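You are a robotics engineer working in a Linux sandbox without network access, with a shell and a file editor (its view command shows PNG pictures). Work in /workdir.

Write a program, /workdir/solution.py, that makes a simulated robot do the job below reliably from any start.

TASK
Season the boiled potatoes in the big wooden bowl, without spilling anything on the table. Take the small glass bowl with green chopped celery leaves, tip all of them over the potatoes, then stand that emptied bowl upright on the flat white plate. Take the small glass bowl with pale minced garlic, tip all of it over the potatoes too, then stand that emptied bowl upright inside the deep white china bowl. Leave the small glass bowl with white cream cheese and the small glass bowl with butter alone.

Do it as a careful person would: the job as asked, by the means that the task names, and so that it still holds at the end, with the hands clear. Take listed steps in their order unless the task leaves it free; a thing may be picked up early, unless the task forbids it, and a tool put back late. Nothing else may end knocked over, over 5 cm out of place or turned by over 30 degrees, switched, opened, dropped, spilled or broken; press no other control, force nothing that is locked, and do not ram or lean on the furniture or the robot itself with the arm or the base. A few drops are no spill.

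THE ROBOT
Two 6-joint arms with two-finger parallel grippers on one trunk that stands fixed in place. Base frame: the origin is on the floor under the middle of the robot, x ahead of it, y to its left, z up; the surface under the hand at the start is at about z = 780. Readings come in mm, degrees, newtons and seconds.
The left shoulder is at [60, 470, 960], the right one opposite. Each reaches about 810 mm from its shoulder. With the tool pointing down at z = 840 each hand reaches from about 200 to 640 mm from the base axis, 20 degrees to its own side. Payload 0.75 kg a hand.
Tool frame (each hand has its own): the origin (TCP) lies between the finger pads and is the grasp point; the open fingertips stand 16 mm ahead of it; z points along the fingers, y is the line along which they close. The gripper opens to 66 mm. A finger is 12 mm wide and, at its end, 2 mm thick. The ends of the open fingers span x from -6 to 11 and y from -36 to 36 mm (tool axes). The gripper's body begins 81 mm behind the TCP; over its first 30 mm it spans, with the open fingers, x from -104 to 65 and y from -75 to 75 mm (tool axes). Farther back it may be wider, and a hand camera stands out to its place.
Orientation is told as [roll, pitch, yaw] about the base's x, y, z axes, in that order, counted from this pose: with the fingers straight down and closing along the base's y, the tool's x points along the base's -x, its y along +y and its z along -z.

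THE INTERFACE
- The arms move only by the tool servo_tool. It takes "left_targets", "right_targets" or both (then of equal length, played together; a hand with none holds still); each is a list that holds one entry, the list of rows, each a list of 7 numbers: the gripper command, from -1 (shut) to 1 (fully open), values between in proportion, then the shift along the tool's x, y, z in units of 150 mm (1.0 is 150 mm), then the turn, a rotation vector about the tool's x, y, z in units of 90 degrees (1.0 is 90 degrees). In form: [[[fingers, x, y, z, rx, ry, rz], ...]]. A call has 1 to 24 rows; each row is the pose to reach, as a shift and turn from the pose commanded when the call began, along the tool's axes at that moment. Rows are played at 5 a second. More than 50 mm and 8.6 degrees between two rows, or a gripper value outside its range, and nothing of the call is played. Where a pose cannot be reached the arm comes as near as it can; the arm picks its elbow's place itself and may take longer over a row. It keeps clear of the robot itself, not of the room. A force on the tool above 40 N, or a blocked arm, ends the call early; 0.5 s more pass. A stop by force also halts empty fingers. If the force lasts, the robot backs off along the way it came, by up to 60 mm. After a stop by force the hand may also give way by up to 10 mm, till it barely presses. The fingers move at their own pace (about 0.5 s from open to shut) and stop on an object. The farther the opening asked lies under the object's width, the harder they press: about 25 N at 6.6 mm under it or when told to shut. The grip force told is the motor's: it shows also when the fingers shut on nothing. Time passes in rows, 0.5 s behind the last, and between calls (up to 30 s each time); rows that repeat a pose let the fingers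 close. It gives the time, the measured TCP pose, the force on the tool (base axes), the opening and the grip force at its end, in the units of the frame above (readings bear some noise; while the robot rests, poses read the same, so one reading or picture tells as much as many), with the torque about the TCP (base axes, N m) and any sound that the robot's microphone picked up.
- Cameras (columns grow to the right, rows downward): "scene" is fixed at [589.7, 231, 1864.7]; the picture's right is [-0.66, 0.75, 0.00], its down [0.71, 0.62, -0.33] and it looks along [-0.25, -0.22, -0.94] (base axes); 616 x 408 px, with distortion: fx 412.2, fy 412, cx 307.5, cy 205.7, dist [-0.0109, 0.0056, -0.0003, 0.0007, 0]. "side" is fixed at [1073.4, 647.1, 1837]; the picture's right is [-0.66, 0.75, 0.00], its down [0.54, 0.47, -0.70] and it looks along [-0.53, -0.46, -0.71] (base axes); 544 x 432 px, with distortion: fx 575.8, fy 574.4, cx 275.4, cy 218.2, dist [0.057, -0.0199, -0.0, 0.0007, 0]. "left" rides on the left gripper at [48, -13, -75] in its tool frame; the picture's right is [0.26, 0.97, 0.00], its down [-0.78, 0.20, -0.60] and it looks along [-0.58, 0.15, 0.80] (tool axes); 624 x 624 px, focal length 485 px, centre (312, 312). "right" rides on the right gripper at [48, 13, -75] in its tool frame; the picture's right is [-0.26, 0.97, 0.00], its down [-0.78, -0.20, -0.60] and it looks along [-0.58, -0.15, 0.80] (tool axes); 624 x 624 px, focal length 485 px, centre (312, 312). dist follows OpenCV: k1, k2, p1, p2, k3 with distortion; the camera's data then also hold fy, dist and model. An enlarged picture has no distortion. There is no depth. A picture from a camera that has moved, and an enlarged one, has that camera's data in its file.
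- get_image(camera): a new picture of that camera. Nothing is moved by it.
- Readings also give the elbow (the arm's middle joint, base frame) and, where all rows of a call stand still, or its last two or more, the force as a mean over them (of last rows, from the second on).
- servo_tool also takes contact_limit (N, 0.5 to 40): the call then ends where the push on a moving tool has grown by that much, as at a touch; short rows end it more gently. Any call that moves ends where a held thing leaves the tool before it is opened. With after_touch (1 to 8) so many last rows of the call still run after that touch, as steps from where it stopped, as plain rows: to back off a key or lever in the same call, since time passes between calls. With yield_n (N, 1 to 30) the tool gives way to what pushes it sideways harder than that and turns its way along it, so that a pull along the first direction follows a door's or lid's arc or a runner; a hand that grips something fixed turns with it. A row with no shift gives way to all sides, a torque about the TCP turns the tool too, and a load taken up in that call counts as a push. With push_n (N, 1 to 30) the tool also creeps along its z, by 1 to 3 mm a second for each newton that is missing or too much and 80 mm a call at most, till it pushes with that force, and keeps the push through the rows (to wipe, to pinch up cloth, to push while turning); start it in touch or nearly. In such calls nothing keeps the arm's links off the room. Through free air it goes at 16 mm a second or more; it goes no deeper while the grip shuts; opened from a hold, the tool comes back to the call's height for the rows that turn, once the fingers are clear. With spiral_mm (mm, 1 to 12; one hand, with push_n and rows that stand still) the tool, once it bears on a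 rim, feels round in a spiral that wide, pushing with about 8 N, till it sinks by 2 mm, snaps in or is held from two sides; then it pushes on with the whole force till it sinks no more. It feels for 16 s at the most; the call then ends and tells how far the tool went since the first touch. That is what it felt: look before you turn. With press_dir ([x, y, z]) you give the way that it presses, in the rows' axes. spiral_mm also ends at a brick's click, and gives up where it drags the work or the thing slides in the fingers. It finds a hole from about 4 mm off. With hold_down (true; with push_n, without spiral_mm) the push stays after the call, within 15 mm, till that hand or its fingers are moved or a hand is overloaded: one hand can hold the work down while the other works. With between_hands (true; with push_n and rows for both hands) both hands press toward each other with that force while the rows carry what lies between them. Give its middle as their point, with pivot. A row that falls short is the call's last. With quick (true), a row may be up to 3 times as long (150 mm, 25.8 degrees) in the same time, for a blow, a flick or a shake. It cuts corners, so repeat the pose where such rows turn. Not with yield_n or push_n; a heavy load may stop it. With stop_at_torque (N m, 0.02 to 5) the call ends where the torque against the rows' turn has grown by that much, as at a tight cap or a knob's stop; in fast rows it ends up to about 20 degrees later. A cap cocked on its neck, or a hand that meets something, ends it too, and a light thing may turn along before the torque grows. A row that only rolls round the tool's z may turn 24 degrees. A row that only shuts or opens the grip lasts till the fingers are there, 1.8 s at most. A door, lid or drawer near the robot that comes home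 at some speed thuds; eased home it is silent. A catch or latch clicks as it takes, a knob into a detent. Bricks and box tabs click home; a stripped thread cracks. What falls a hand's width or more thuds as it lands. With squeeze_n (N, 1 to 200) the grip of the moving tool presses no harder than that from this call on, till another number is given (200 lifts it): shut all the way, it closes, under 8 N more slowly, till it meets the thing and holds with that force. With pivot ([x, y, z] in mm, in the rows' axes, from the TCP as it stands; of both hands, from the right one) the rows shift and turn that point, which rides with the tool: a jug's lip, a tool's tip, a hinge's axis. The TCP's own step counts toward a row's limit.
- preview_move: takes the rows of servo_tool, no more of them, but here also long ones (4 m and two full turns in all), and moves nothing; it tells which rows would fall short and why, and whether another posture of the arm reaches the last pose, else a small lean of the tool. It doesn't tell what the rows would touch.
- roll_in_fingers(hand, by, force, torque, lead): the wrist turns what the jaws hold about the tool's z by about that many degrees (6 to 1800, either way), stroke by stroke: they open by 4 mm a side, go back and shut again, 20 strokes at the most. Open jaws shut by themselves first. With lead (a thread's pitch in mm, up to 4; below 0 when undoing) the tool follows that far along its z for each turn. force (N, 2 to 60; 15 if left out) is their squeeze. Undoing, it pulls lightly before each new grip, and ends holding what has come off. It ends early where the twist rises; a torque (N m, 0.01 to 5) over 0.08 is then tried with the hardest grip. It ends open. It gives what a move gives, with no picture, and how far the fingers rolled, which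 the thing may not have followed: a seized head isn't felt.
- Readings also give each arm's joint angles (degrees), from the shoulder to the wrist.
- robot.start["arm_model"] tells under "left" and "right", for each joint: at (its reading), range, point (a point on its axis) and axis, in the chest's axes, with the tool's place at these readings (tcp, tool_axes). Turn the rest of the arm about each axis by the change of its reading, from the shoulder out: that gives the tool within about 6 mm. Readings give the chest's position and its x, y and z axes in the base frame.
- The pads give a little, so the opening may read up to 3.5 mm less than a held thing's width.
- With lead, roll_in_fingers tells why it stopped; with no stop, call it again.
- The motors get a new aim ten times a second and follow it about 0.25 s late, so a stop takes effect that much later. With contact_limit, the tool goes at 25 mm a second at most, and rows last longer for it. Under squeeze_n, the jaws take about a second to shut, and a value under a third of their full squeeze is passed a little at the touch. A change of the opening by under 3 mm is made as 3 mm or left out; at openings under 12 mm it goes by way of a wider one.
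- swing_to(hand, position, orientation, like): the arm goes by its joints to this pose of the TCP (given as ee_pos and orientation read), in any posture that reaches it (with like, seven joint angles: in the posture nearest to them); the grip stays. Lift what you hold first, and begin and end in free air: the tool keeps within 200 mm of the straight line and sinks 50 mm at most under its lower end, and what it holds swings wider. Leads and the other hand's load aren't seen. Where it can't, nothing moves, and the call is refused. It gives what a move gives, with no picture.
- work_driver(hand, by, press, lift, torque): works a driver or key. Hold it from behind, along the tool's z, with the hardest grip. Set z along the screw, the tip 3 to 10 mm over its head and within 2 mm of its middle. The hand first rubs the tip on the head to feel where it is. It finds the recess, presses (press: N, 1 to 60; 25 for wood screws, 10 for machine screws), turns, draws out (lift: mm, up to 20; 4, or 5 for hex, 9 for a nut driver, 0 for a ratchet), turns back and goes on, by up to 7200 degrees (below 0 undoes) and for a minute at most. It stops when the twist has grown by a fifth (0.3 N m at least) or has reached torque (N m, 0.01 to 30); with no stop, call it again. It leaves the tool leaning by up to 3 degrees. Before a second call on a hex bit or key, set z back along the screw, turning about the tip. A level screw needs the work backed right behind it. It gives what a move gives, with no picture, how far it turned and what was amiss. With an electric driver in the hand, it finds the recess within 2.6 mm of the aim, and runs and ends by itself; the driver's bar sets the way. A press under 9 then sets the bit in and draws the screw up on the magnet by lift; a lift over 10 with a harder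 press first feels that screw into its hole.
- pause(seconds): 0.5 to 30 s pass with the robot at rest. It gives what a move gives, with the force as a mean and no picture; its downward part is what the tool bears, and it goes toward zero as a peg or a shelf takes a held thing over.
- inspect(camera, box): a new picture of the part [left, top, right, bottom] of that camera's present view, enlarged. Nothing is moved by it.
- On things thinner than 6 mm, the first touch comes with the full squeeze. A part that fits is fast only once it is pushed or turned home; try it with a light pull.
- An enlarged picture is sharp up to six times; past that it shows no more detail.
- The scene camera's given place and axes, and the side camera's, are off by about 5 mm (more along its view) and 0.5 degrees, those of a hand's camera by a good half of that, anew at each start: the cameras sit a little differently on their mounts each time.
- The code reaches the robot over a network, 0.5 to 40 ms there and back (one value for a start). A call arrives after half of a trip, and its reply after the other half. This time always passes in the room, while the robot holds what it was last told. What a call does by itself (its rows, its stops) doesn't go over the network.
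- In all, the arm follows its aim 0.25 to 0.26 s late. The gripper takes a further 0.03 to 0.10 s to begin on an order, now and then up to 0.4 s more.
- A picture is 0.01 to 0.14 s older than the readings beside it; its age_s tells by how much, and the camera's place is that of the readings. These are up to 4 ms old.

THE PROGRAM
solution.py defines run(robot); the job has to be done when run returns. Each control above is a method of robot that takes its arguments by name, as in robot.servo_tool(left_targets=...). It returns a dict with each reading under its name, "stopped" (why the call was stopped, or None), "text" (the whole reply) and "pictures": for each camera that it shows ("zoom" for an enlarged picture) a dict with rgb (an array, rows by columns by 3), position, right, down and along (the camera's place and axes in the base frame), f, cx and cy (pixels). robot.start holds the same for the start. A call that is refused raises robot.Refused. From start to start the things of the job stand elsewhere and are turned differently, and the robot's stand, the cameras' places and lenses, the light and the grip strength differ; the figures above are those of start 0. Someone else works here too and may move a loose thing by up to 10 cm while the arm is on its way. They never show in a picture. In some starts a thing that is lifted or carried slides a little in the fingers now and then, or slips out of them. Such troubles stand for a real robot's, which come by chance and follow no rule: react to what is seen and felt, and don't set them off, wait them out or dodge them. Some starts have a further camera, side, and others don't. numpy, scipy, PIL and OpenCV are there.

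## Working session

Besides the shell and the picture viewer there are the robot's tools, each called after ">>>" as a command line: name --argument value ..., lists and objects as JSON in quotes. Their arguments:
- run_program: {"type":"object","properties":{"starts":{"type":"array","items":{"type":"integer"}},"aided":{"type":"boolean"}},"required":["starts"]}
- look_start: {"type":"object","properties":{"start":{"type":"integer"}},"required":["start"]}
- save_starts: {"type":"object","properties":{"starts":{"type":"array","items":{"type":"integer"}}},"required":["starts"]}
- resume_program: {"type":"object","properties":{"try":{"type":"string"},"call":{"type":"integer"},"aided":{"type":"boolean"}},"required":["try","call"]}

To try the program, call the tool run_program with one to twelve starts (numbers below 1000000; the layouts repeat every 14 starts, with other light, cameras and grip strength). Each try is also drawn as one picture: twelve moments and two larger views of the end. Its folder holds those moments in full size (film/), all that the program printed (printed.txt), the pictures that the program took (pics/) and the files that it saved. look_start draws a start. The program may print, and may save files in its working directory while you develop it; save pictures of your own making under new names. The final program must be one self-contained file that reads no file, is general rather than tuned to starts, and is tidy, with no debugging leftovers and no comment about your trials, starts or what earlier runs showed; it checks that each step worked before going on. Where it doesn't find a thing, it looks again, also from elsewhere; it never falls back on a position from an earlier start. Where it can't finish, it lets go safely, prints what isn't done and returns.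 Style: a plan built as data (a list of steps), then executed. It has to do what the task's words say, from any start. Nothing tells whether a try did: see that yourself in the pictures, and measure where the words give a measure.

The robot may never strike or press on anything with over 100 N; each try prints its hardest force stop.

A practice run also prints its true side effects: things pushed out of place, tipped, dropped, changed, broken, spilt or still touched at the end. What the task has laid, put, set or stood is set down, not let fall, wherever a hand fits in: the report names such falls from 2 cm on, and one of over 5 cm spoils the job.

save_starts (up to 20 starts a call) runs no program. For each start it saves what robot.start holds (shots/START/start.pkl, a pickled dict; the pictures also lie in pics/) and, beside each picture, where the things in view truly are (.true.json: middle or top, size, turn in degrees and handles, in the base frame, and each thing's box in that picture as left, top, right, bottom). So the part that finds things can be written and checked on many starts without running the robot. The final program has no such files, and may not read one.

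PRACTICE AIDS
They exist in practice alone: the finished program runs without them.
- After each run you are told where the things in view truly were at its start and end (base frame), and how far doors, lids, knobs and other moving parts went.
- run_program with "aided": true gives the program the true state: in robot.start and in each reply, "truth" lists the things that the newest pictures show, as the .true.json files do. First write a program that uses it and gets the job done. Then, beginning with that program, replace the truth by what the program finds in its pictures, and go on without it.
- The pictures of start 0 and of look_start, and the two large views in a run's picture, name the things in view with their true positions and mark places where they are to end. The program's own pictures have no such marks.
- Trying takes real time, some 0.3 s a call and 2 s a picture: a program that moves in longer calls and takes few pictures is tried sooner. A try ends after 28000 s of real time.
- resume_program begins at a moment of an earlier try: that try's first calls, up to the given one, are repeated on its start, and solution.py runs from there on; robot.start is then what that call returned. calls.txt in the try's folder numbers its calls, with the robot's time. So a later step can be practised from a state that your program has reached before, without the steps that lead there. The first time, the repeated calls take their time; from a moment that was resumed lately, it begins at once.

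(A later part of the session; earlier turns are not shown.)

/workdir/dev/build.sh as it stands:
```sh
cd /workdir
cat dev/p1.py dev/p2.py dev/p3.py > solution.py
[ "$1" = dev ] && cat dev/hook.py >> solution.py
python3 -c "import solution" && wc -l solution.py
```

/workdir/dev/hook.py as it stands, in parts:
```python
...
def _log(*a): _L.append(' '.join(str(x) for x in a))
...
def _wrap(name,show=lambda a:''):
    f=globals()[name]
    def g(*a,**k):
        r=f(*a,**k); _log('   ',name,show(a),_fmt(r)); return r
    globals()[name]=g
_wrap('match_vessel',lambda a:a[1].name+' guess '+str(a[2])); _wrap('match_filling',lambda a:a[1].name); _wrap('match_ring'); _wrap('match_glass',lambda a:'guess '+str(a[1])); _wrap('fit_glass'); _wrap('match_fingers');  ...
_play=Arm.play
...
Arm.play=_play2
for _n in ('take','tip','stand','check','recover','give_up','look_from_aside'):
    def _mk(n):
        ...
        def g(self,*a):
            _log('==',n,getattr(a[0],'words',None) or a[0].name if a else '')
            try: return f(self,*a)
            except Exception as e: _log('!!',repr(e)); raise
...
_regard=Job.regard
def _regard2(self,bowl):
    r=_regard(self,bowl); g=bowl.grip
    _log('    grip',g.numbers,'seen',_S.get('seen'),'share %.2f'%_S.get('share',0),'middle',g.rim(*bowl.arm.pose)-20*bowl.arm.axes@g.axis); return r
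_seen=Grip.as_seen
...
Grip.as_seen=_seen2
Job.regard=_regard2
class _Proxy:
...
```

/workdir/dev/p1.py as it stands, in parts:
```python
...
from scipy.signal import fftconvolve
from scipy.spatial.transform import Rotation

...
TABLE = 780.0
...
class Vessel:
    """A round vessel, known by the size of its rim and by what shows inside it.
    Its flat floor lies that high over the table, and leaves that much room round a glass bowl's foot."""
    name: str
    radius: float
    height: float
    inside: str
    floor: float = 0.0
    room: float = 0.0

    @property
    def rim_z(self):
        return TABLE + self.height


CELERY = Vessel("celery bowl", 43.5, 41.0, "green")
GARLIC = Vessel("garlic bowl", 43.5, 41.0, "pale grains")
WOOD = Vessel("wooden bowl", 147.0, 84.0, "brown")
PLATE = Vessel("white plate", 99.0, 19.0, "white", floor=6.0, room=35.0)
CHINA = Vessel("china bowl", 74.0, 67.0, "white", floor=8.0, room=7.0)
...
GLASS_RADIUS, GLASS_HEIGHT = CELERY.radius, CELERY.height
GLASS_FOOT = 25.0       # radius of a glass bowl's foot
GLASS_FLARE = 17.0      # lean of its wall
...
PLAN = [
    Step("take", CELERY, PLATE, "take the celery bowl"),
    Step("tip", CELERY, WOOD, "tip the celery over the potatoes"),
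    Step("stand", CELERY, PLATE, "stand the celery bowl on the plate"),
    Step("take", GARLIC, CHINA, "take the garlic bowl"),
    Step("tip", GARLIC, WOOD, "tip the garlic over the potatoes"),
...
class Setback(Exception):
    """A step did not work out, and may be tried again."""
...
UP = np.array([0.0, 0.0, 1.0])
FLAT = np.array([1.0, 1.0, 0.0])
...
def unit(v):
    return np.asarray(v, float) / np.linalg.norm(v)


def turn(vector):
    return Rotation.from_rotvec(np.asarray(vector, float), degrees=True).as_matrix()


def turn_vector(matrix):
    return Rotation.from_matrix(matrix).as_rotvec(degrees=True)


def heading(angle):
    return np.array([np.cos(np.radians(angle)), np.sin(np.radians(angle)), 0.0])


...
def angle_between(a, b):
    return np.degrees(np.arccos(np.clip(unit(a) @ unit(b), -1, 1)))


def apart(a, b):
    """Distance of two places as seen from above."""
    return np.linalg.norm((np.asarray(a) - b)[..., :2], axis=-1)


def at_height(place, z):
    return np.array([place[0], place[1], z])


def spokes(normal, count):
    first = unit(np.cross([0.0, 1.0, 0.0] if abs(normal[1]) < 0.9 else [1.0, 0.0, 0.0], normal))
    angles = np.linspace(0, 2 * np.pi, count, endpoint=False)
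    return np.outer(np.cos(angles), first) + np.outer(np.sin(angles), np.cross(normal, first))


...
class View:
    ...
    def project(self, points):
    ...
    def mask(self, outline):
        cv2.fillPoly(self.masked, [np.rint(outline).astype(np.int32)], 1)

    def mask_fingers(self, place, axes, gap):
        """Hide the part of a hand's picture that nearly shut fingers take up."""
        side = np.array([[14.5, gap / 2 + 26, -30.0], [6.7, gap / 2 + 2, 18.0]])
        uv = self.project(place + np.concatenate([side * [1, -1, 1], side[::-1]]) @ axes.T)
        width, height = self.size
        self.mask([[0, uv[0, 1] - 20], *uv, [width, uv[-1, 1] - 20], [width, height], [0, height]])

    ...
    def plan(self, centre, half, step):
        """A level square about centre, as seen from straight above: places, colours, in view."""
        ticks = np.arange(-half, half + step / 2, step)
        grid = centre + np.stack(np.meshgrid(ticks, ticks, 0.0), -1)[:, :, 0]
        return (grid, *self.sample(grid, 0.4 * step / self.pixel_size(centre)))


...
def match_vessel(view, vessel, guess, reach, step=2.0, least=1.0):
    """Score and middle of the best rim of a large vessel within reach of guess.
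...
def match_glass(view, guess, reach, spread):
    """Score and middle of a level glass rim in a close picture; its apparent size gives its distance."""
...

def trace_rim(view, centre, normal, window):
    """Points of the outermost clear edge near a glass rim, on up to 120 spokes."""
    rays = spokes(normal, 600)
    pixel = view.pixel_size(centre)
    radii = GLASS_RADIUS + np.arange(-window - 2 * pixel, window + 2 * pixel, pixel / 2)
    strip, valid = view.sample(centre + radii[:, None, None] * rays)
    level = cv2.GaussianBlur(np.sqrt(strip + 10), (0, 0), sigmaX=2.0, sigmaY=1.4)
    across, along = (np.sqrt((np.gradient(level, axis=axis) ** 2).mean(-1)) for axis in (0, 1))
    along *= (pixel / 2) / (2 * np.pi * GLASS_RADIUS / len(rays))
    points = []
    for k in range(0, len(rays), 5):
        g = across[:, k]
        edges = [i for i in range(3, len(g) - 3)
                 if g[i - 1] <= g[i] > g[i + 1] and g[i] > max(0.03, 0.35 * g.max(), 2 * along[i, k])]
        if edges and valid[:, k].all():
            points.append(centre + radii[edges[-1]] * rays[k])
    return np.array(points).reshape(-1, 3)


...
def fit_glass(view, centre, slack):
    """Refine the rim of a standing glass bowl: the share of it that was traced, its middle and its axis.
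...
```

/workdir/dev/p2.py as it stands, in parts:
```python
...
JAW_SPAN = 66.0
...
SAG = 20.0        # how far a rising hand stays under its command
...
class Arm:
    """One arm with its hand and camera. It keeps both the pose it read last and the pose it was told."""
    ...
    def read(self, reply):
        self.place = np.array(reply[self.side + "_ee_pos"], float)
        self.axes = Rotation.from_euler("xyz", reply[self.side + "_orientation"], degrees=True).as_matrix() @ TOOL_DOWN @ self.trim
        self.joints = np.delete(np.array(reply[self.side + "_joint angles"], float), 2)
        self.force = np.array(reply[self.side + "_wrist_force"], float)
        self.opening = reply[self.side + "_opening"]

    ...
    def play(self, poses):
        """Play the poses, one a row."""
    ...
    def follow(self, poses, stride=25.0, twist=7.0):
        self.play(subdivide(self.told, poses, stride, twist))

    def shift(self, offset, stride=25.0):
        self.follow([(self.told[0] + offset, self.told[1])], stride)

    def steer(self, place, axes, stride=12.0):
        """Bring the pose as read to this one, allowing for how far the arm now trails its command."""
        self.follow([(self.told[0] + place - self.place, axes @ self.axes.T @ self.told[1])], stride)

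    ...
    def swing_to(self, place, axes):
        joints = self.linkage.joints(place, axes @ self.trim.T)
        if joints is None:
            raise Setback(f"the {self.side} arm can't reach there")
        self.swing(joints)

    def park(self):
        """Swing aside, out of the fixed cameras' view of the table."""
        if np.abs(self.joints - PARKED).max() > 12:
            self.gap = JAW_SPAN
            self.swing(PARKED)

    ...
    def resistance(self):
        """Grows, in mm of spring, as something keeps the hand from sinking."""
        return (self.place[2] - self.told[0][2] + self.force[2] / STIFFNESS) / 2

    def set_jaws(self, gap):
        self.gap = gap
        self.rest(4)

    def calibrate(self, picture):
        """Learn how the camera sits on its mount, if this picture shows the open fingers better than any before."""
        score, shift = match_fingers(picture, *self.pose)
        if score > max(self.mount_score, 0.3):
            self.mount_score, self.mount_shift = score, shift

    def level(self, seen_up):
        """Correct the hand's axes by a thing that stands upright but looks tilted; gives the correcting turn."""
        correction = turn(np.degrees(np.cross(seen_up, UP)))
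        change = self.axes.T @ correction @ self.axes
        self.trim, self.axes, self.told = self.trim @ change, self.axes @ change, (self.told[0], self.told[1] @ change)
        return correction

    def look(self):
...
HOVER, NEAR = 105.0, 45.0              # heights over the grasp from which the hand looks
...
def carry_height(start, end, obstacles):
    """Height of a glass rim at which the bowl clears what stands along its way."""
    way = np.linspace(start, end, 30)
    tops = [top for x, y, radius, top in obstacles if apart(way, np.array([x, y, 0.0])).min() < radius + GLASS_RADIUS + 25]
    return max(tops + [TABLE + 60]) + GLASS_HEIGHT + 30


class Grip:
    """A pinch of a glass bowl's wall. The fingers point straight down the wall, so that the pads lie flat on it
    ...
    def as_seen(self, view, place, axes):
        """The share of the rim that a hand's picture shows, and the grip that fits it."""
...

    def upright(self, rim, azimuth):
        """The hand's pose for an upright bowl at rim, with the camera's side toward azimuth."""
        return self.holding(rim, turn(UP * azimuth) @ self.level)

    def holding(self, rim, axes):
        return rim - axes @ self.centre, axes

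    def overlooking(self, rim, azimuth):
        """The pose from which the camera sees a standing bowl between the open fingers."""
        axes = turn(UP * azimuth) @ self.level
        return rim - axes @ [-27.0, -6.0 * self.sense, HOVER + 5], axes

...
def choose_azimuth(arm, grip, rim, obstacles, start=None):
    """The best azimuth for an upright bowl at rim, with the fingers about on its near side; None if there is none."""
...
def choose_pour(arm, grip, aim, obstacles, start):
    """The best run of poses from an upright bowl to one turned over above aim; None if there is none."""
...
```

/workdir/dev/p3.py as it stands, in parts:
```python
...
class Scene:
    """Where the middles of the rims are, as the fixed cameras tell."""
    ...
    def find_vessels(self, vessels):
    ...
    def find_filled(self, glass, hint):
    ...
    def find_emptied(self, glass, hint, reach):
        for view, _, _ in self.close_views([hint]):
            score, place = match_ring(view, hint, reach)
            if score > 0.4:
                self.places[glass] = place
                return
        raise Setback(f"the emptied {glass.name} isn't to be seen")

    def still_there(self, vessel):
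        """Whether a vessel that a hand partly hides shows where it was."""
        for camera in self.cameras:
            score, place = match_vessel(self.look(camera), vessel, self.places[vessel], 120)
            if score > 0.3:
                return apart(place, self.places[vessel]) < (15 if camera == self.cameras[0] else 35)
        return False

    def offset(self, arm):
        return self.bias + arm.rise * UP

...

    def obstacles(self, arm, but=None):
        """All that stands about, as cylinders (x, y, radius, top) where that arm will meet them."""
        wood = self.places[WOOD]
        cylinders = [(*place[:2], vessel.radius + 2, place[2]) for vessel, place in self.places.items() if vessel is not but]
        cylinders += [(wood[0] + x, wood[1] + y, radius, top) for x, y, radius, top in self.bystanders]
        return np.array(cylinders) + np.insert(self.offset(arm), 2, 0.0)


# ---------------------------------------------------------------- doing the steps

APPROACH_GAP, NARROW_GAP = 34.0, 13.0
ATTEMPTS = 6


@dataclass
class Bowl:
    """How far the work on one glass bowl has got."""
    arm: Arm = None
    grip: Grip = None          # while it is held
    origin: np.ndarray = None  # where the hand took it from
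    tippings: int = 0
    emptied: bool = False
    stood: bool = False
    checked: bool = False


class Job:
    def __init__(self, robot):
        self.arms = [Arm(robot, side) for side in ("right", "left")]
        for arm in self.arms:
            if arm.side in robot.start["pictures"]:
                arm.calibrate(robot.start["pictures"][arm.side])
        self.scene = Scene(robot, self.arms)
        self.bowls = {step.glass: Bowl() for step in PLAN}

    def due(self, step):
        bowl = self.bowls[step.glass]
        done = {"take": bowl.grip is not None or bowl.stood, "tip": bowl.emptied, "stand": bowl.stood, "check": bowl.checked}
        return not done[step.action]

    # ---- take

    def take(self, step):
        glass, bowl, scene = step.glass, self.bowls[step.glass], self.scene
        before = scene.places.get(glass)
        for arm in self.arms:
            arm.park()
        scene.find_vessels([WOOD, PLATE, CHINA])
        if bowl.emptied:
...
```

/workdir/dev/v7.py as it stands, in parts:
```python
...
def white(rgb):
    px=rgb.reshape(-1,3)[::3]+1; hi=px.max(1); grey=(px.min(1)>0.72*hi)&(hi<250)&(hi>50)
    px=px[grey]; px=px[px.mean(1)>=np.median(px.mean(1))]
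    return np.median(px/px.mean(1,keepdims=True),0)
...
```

```bash
cd /workdir; python3 - <<'E'
p=open('dev/p1.py').read()
p=p.replace('''def trace_rim(view''','''def leftovers(view, glass, rim):
    """Area, in square mm, of the filling that shows in a glass bowl that stands on something white."""
    grid, image, valid = view.plan(rim - GLASS_HEIGHT / 2 * UP, 2 * GLASS_RADIUS, 0.5)
    outline = view.project(np.concatenate([rim + (GLASS_RADIUS + 2) * spokes(UP, 40),
                                           rim - GLASS_HEIGHT * UP + GLASS_FOOT * spokes(UP, 40)]))
    inside = Delaunay(outline).find_simplex(view.project(grid)) >= 0
    image = cv2.GaussianBlur(image, (0, 0), 1.5) + 4
    tint = np.log(image / np.median(image[inside & valid], 0))
    yellow, red = (tint[..., 0] + tint[..., 1]) / 2 - tint[..., 2], tint[..., 0] - tint[..., 1]
    bits = (yellow > 0.3) & (red < 0.03) if glass.inside == "green" else (yellow > 0.07) & (red < 0.4 * yellow)
    return cv2.erode((bits & inside & valid).astype(np.uint8), np.ones((5, 5), np.uint8)).sum() / 4


def trace_rim(view''')
p=p.replace("from scipy.spatial.transform","from scipy.spatial import Delaunay\nfrom scipy.spatial.transform")
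open('dev/p1.py','w').write(p)

p=open('dev/p2.py').read()
p=p.replace("    def upright(self, rim, azimuth):\n","""    @property
    def way_out(self):
        \"\"\"The direction up the wall of a level bowl at azimuth 0, along which open fingers come and go.\"\"\"
        return -self.level[:, 2]

    def upright(self, rim, azimuth):
""") if False else p
open('dev/p2.py','w').write(p)

p=open('dev/p3.py').read()
p=p.replace('''    def obstacles(self, arm, but=None):
        """All that stands about, as cylinders (x, y, radius, top) where that arm will meet them."""
        wood = self.places[WOOD]
        cylinders = [(*place[:2], vessel.radius + 2, place[2]) for vessel, place in self.places.items() if vessel is not but]
''','''    def obstacles(self, arm, *but):
        """All that stands about, as cylinders (x, y, radius, top) where that arm will meet them."""
        wood = self.places[WOOD]
        cylinders = [(*place[:2], vessel.radius + 2, place[2]) for vessel, place in self.places.items() if vessel not in but]
''')
a=p.index("# ---------------------------------------------------------------- doing the steps")
p=p[:a]+'''# ---------------------------------------------------------------- doing the steps

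WIDE_GAP, SLIM_GAP, NARROW_GAP = 34.0, 16.0, 7.0  # openings of the jaws on the way in and out
EMPTY_JAWS = 1.0                                  # a glass wall keeps them wider than this
SAFE_DEPTH = 1.0                                  # a shallower pinch is renewed before tipping
ATTEMPTS = 6


@dataclass
class Bowl:
    """How far the work on one glass bowl has got."""
    arm: Arm = None
    grip: Grip = None          # while it is held
    origin: np.ndarray = None  # where the hand took it from
    takings: int = 0
    tippings: int = 0
    emptied: bool = False
    stood: bool = False
    checked: bool = False


class Job:
    def __init__(self, robot):
        self.arms = [Arm(robot, side) for side in ("right", "left")]
        for arm in self.arms:
            if arm.side in robot.start["pictures"]:
                arm.calibrate(robot.start["pictures"][arm.side])
        self.scene = Scene(robot, self.arms)
        self.bowls = {step.glass: Bowl() for step in PLAN}

    def due(self, step):
        bowl = self.bowls[step.glass]
        done = {"take": bowl.grip is not None or bowl.stood, "tip": bowl.emptied, "stand": bowl.stood, "check": bowl.checked}
        return not done[step.action]

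    # ---- take

    def take(self, step):
        glass, target, bowl, scene = step.glass, step.target, self.bowls[step.glass], self.scene
        before = scene.places.get(glass)
        for arm in self.arms:
            arm.park()
        scene.find_vessels([WOOD, PLATE, CHINA])
        if bowl.tippings:
            scene.find_emptied(glass, at_height(before, glass.rim_z), 110)
        else:
            scene.find_filled(glass, scene.places[target] if before is None else before)
        seen = scene.places[glass]
        arm = bowl.arm = min(self.arms, key=lambda a: sum(apart(a.linkage.shoulder, scene.places[v]) for v in (glass, target)))
        housed = apart(seen, scene.places[target]) < target.radius - GLASS_FOOT
        guess = scene.place(glass, arm) + housed * target.floor * UP
        grip = Grip(arm.sense)
        azimuth = choose_azimuth(arm, grip, guess, scene.obstacles(arm, glass, target if housed else None))
        if azimuth is None:
            raise Setback(f"there is no room for the hand at the {glass.name}")
        arm.gap = JAW_SPAN
        arm.swing_to(*grip.overlooking(guess, azimuth))

        rim, axis = self.spot_glass(arm.look(), guess, 50)
        seen_twice = before is not None and apart(before, seen) < 6
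        if apart(rim, guess) > 28 and not seen_twice:
            raise Setback(f"the {glass.name} isn't where it was seen")
        rim = arm.place + arm.level(axis) @ (rim - arm.place)
        rim = self.pinch(arm, azimuth, rim, tight=housed and target.room < 15)
        if not bowl.tippings:
            scene.bias, arm.rise = FLAT * (rim - seen), rim[2] - glass.rim_z
        bowl.grip, bowl.origin = Grip(arm.sense, rim[2] - arm.place[2]), rim
        bowl.takings += 1
        self.regard(bowl)

    @staticmethod
    def spot_glass(view, guess, reach, height_known=False):
        """The middle and axis of a standing glass bowl's rim, as a hand's camera shows it."""
        score, centre = match_glass(view, guess, reach, 0.0 if height_known else 0.12)
        share, centre, axis = fit_glass(view, centre, 0.4 if height_known else 8.0)
        if score < 0.2 or share < 0.25 or angle_between(axis, UP) > 14:
            raise Setback("no upright glass bowl shows under the hand")
        return centre, axis

    def pinch(self, arm, azimuth, rim, tight):
        """Come down with a finger on either side of the wall, and shut them; gives the rim's last place.
        The jaws narrow while their tips are above the filling, so that none of it gets between them and the wall."""
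        grip = Grip(arm.sense, flare=GLASS_FLARE - 6 * tight)

        def come_to(*heights):
            place, axes = grip.upright(rim, azimuth)
            for height in heights:
                arm.steer(place - height * axes[:, 2], axes)
            return place, axes

        arm.gap = WIDE_GAP
        come_to(NEAR + 20, NEAR)
        rim = self.spot_glass(arm.look(), rim, 14, height_known=True)[0]
        arm.gap = SLIM_GAP if tight else WIDE_GAP
        come_to(NEAR - 15, 15)
        rim = self.spot_glass(arm.look(), rim, 10, height_known=True)[0]
        place, axes = grip.upright(rim, azimuth)
        if abs((place - arm.place) @ axes[:, 1]) > 5:
            come_to(13)
        arm.set_jaws(NARROW_GAP)
        come_to(6, 0)
        arm.set_jaws(0.0)
        if not EMPTY_JAWS < arm.opening < NARROW_GAP or arm.place[2] > place[2] + 8:
            raise Setback("the fingers didn't get the glass bowl's wall")
        return rim

    @staticmethod
    def regard(bowl):
        """See how deep the bowl sits in the fingers now; gives the picture with hand and bowl masked out."""
        arm = bowl.arm
        if arm.opening < EMPTY_JAWS:
            raise Setback("the glass bowl has slipped out of the fingers")
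        view = arm.look()
        share, seen = bowl.grip.as_seen(view, *arm.pose)
        if share > 0.15:
            bowl.grip = Grip(arm.sense, seen.depth)
        view.mask_fingers(*arm.pose, arm.opening)
        view.mask(view.project(bowl.grip.rim(*arm.pose) + (GLASS_RADIUS + 2) * spokes(arm.axes @ bowl.grip.axis, 60)))
        return view

    def carry(self, glass, place, axes):
        """Take the bowl to that pose of the hand, above what stands between."""
        bowl = self.bowls[glass]
        arm, grip = bowl.arm, bowl.grip
        start, end = grip.rim(*arm.pose), grip.rim(place, axes)
        height = carry_height(start, end, self.scene.obstacles(arm, glass)) + SAG
        first = grip.upright(at_height(start, max(height, start[2])), grip.azimuth(arm.axes))
        arm.follow([first, (place + max(0.0, height - end[2]) * UP, axes), (place, axes)], stride=25.0, twist=7.0)

    def look_from_aside(self, glass, vessel):
        """Hold the bowl aside, so that the fixed cameras can find that vessel anew; tells whether it has moved."""
        bowl, before = self.bowls[glass], self.scene.places[vessel]
        arm = bowl.arm
        aside = at_height(arm.linkage.shoulder + 470 * heading(-5 * arm.sense), TABLE + 200)
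        self.carry(glass, *bowl.grip.upright(aside, -65 * arm.sense))
        self.scene.find_vessels([vessel])
        return apart(before, self.scene.places[vessel]) > 8

    def put_back(self, glass):
        bowl = self.bowls[glass]
        arm = bowl.arm
        azimuth = choose_azimuth(arm, bowl.grip, bowl.origin, self.scene.obstacles(arm, glass), arm.pose)
        azimuth = bowl.grip.azimuth(arm.axes) if azimuth is None else azimuth
        self.carry(glass, *bowl.grip.upright(bowl.origin + NEAR * UP, azimuth))
        self.regard(bowl)
        self.scene.places[glass] = self.set_down(bowl, bowl.origin, azimuth, leeway=NEAR) - self.scene.offset(arm)

    # ---- tip

    def tip(self, step):
        glass, bowl, scene = step.glass, self.bowls[step.glass], self.scene
        arm = bowl.arm
        poses = choose_pour(arm, bowl.grip, scene.place(step.target, arm), scene.obstacles(arm, glass), arm.pose)
        if poses is None:
            raise Setback(f"the arm can't tip the {glass.name} over the potatoes")
        self.carry(glass, *poses[0])
        self.regard(bowl)
        if bowl.grip.depth < SAFE_DEPTH and bowl.takings < 3:
            self.put_back(glass)
            raise Setback(f"the {glass.name} has slid in the fingers")
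        if not scene.still_there(step.target):
            self.look_from_aside(glass, step.target)
            raise Setback(f"the {step.target.name} wasn't where it had been seen")
        try:
            arm.follow(poses, stride=20.0, twist=7.0)
            place, axes = poses[-1]
            arm.play([(place + lift * UP, axes) for lift in (0, 0, 14, -6, 14, -6, 14, 0, 0)])
            bowl.tippings += 1
            bowl.emptied = True
        finally:
            reached = np.argmin([np.linalg.norm(turn_vector(arm.axes.T @ axes)) for _, axes in poses])
            arm.follow(poses[reached::-1], stride=30.0, twist=8.4)

    # ---- stand

    def stand(self, step):
        glass, target, bowl, scene = step.glass, step.target, self.bowls[step.glass], self.scene
        arm = bowl.arm
        seat = (target.floor + GLASS_HEIGHT - target.height) * UP
        goal = scene.place(target, arm)
        azimuth = choose_azimuth(arm, bowl.grip, goal + seat, scene.obstacles(arm, glass, target), arm.pose)
        if azimuth is None:
            raise Setback(f"there is no room for the hand at the {target.name}")
        leaning = turn(-28 * heading(azimuth + 90)) @ bowl.grip.upright(goal, azimuth)[1]
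        lookout = bowl.grip.holding(at_height(goal, TABLE + arm.rise + 150), leaning)
        self.carry(glass, *lookout)
        score, seen = match_vessel(self.regard(bowl), target, goal, 40, step=1.0, least=0.22)
        if score > 0.45:
            goal = seen
        elif self.look_from_aside(glass, target):
            raise Setback(f"the {target.name} wasn't where it had been seen")
        else:
            self.carry(glass, *lookout)
            self.regard(bowl)
        arm.steer(*bowl.grip.upright(goal + (GLASS_HEIGHT + 15) * UP, azimuth), stride=20.0)
        rim = self.set_down(bowl, goal + seat, azimuth, tight=target.room < 15)
        scene.places[glass] = rim - scene.offset(arm)

        view = arm.look()
        rim = self.spot_glass(view, rim, 30)[0]
        score, seen = match_vessel(view, target, at_height(goal, rim[2] - seat[2]), 40, step=1.0, least=0.3)
        if score > 0.45 and apart(rim, seen) > target.room + 12 and bowl.takings < 4:
            raise Setback(f"the {glass.name} stands off the middle of the {target.name}")
        if leftovers(view, glass, rim) > 1e9 and bowl.tippings < 2:
            bowl.emptied = False
            raise Setback(f"something is left in the {glass.name}")
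        bowl.stood = True

    @staticmethod
    def set_down(bowl, rim, azimuth, tight=False, leeway=20.0):
        """Lower the bowl till it bears, at most leeway too high, let go and draw the fingers out; gives the rim's place.
        Where it is tight, the hand leans in over the bowl."""
        arm, grip = bowl.arm, bowl.grip
        place, axes = grip.upright(rim, azimuth)
        if tight:
            inward = unit(FLAT * (rim - place))
            lean = turn(5 * np.cross(UP, inward))
            edge = rim - GLASS_HEIGHT * UP + GLASS_FOOT * inward
            place, axes = edge + lean @ (place - edge) + 2 * inward, lean @ axes
        for height in (30, 16):
            arm.steer(place + height * UP, axes, stride=10.0)
        free = [min(arm.resistance(), 6.0)]
        while arm.resistance() < np.median(free) + 4.2:
            free.append(arm.resistance())
            if len(free) > 12:
                raise Setback("the glass bowl met nothing to stand on")
            arm.shift(-4 * UP)
        if arm.place[2] > place[2] + leeway:
            raise Setback("the glass bowl met something too soon")
        rim = grip.rim(*arm.pose)
        arm.shift((arm.resistance() - np.median(free)) * UP)
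        bowl.grip = None
        Job.withdraw(arm)
        arm.steer(*grip.overlooking(rim, azimuth), stride=20.0)
        return rim

    @staticmethod
    def withdraw(arm):
        """Open the jaws a little and draw them back along the fingers, then open them wide."""
        arm.set_jaws(max(arm.gap, SLIM_GAP))
        arm.shift(-(SAG + NEAR + 10) * arm.axes[:, 2], stride=10.0)
        arm.gap = JAW_SPAN

    # ---- check

    def check(self, step):
        bowl, scene = self.bowls[step.glass], self.scene
        for arm in self.arms:
            arm.park()
        scene.find_vessels([step.target])
        seat = at_height(scene.places[step.target], step.glass.rim_z + step.target.floor)
        try:
            scene.find_emptied(step.glass, seat, step.target.room + 20)
        except Setback:
            bowl.stood = False
            raise
        bowl.checked = True

    # ---- when something has gone wrong

    def recover(self, step):
        """Note a bowl that has got away, and bring an empty hand up into free air."""
        bowl = self.bowls[step.glass]
        arm = bowl.arm
        if arm is None:
            return
        if bowl.grip is not None and arm.opening < EMPTY_JAWS:
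            self.scene.places[step.glass] = at_height(bowl.grip.rim(*arm.pose) - self.scene.bias, step.glass.rim_z)
            bowl.grip = None
        if bowl.grip is None and arm.gap < JAW_SPAN:
            self.withdraw(arm)
            arm.shift((HOVER - NEAR) * UP)

    def clear_hands(self):
        """Put a bowl that is still held back where it came from, and swing the arms aside."""
        for glass, bowl in self.bowls.items():
            if bowl.grip is not None:
                self.put_back(glass)
        for arm in self.arms:
            arm.park()


def attempt(robot, action, *arguments):
    """Run an action; print what went wrong with it and tell whether it worked."""
    try:
        action(*arguments)
        return True
    except (Setback, robot.Refused) as trouble:
        print(f"Trouble: {trouble}.")
        return False


def run(robot):
    job = Job(robot)
    failures = dict.fromkeys(PLAN, 0)
    while (step := next(filter(job.due, PLAN), None)) is not None:
        if attempt(robot, getattr(job, step.action), step):
            continue
        failures[step] += 1
        attempt(robot, job.recover, step)
        if failures[step] >= ATTEMPTS:
            for _ in range(3):
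                if attempt(robot, job.clear_hands):
                    break
                attempt(robot, job.recover, step)
            print("Not done: " + "; ".join(s.words for s in PLAN if job.due(s)) + ".")
            return
    print("Both bowls are emptied over the potatoes and stand in their places.")
'''
open('dev/p3.py','w').write(p)
h=open('dev/hook.py').read()
h=h.replace("'give_up'","'clear_hands','put_back'")
h=h.replace("def _regard2(self,bowl):\n    r=_regard(self,bowl)","def _regard2(bowl):\n    r=_regard(bowl)").replace("Job.regard=_regard2","Job.regard=staticmethod(_regard2)")
h=h.replace("_wrap('choose_azimuth')","_wrap('choose_azimuth'); _wrap('leftovers')")
h=h.replace("_log('    grip',g.numbers,'seen'","_log('    grip %.1f'%g.depth,'seen'")
open('dev/hook.py','w').write(h)
E
sh dev/build.sh dev
```

```text
1173 solution.py
```

>>> run_program --starts '[25,26,27]' --aided true

```text
start 25: the program ran to its end; ended at 356 s after 256 calls; force stops 0; side effects: none; picture: runs/016_start25/film.png
truly, at the start (base frame, mm): small glass bowl middle [600.0, -180.0, 801.0], turned -90.0 degrees; wooden bowl middle [580.0, 50.0, 822.0], turned -90.0 degrees; side plate middle [445.0, -190.0, 790.0], turned -90.0 degrees; small glass bowl middle [590.0, 359.0, 801.0], turned -176.0 degrees; serving dish middle [428.0, 317.0, 814.0], turned -56.0 degrees; serving spoon middle [484.0, 46.0, 845.0], turned -134.0 degrees; potato piece middle [507.0, 61.0, 798.0], turned -89.0 degrees; potato piece middle [531.0, 47.0, 815.0], turned -97.0 degrees; potato piece middle [570.0, 95.0, 814.0], turned -86.0 degrees; potato piece middle [523.0, 30.0, 798.0], turned -93.0 degrees; potato piece middle [552.0, 74.0, 797.0],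 turned -91.0 degrees; potato piece middle [563.0, 50.0, 811.0], turned -85.0 degrees; dish cloth middle [651.0, -651.0, 769.0], its own corners [[484.0, -523.0, 769.0], [521.0, -808.0, 769.0], [809.0, -775.0, 769.0], [771.0, -490.0, 770.0]], 100% lying open; potato piece middle [584.0, 72.0, 809.0], turned -97.0 degrees; potato piece middle [548.0, 28.0, 794.0], turned -89.0 degrees; potato piece middle [559.0, 10.0, 814.0], turned -89.0 degrees
truly, at the end (base frame, mm): small glass bowl middle [457.0, -206.0, 807.0], turned -102.0 degrees; wooden bowl middle [580.0, 50.0, 822.0], turned -90.0 degrees; side plate middle [445.0, -190.0, 790.0], turned -90.0 degrees; small glass bowl middle [437.0, 314.0, 809.0], turned -154.0 degrees; serving dish middle [429.0, 317.0, 814.0], turned -56.0 degrees; dish cloth middle [651.0, -651.0, 769.0], its own corners [[484.0, -523.0, 769.0], [521.0, -808.0, 769.0], [809.0, -775.0, 769.0], [771.0, -490.0, 770.0]], 100% lying open; teaspoon middle [670.0, 750.0, 787.0], turned -78.0 degrees
truly, parts that move: kitchen scale tare button slides from 0 (shut) to 2 (open) mm: -0 at the start, -0 to -0 on the way, -0 at the end
Trouble: the celery bowl has slid in the fingers.
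Trouble: the celery bowl has slid in the fingers.
Trouble: the garlic bowl has slid in the fingers.
Trouble: the garlic bowl has slid in the fingers.
Both bowls are emptied over the potatoes and stand in their places.

start 26: the program ran to its end; ended at 209 s after 137 calls; force stops 0; side effects: none; picture: runs/016_start26/film.png
truly, at the start (base frame, mm): small glass bowl middle [550.0, -230.0, 801.0], turned -90.0 degrees; wooden bowl middle [530.0, 0.0, 822.0], turned -90.0 degrees; side plate middle [395.0, -240.0, 790.0], turned -90.0 degrees; small glass bowl middle [540.0, 230.0, 801.0], turned -90.0 degrees; serving dish middle [402.0, 280.0, 814.0], turned -89.0 degrees; serving spoon middle [434.0, -4.0, 845.0], turned -134.0 degrees; potato piece middle [457.0, 11.0, 798.0], turned -89.0 degrees; potato piece middle [471.0, 25.0, 795.0], turned -89.0 degrees; potato piece middle [481.0, -3.0, 815.0], turned -97.0 degrees; potato piece middle [520.0, 45.0, 814.0], turned -86.0 degrees; potato piece middle [502.0, 24.0, 797.0], turned -91.0 degrees; potato piece middle [472.0, -20.0, 798.0], turned -93.0 degrees; potato piece middle [513.0, 0.0, 811.0], turned -85.0 degrees; potato piece middle [551.0, 69.0, 803.0], turned -92.0 degrees; potato piece middle [534.0, 22.0, 809.0], turned -97.0 degrees; potato piece middle [569.0, 47.0, 817.0], turned -82.0 degrees
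truly, at the end (base frame, mm): small glass bowl middle [403.0, -242.0, 807.0], turned -67.0 degrees; wooden bowl middle [530.0, 0.0, 822.0], turned -90.0 degrees; side plate middle [395.0, -240.0, 790.0], turned -90.0 degrees; small glass bowl middle [400.0, 291.0, 809.0], turned -61.0 degrees; serving dish middle [397.0, 286.0, 814.0], turned -87.0 degrees; teaspoon middle [620.0, 700.0, 787.0], turned -78.0 degrees; dish cloth middle [601.0, -701.0, 769.0], its own corners [[434.0, -573.0, 769.0], [471.0, -858.0, 769.0], [759.0, -825.0, 769.0], [721.0, -540.0, 770.0]], 100% lying open
truly, parts that move: kitchen scale tare button slides from 0 (shut) to 2 (open) mm: -0 at the start, -0 to -0 on the way, -0 at the end; salt spout flap turns from 0 (shut) to 55 (open) degrees: -0 at the start, -0 to -0 on the way, -0 at the end
Trouble: the garlic bowl has slid in the fingers.
Both bowls are emptied over the potatoes and stand in their places.

start 27: the program ran to its end; ended at 159 s after 104 calls; force stops 0; side effects: none; picture: runs/016_start27/film.png
truly, at the start (base frame, mm): small glass bowl middle [600.0, -180.0, 801.0], turned -90.0 degrees; wooden bowl middle [580.0, 50.0, 822.0], turned -90.0 degrees; side plate middle [425.0, -238.0, 790.0], turned -100.0 degrees; small glass bowl middle [590.0, 264.0, 801.0], turned -170.0 degrees; serving dish middle [426.0, 400.0, 814.0], turned -78.0 degrees; serving spoon middle [484.0, 46.0, 845.0], turned -134.0 degrees; potato piece middle [507.0, 61.0, 798.0], turned -89.0 degrees; potato piece middle [531.0, 47.0, 815.0], turned -97.0 degrees; potato piece middle [521.0, 75.0, 795.0], turned -89.0 degrees; potato piece middle [523.0, 30.0, 798.0], turned -93.0 degrees;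 potato piece middle [537.0, -10.0, 800.0], turned -90.0 degrees; potato piece middle [554.0, -25.0, 801.0], turned -92.0 degrees; potato piece middle [559.0, 10.0, 814.0], turned -89.0 degrees; potato piece middle [570.0, 95.0, 814.0], turned -86.0 degrees; potato piece middle [552.0, 74.0, 797.0], turned -91.0 degrees; potato piece middle [563.0, 50.0, 811.0], turned -85.0 degrees
truly, at the end (base frame, mm): small glass bowl middle [430.0, -246.0, 807.0], turned -76.0 degrees; wooden bowl middle [580.0, 50.0, 822.0], turned -90.0 degrees; side plate middle [425.0, -238.0, 790.0], turned -100.0 degrees; small glass bowl middle [432.0, 405.0, 809.0], turned 175.0 degrees; serving dish middle [423.0, 405.0, 814.0], turned -74.0 degrees; dish cloth middle [651.0, -651.0, 769.0], its own corners [[484.0, -523.0, 769.0], [521.0, -808.0, 769.0], [809.0, -775.0, 769.0], [771.0, -490.0, 770.0]], 100% lying open
Both bowls are emptied over the potatoes and stand in their places.
```

```bash
cd /workdir; ls; ls dev; wc -l dev/p*.py solution.py
```

```text
dev
mont.py
pics
runs
shots
solution.py
start0
tmp
base.py
build.sh
collect.py
e1.py
e2.py
e3.py
e4.py
e5.py
ends.py
hook.py
k1.py
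k2.py
k3.py
lg.sh
lib.py
old
p1.py
p2.py
p3.py
show.py
slide.py
t1.py
t2.py
t3.py
t4.py
t5.py
t6.py
t7.py
v1.py
v2.py
v3.py
v4.py
v5.py
v6.py
v7.py
vis.py
   385 dev/p1.py
   306 dev/p2.py
   420 dev/p3.py
  1173 solution.py
  2284 total
```

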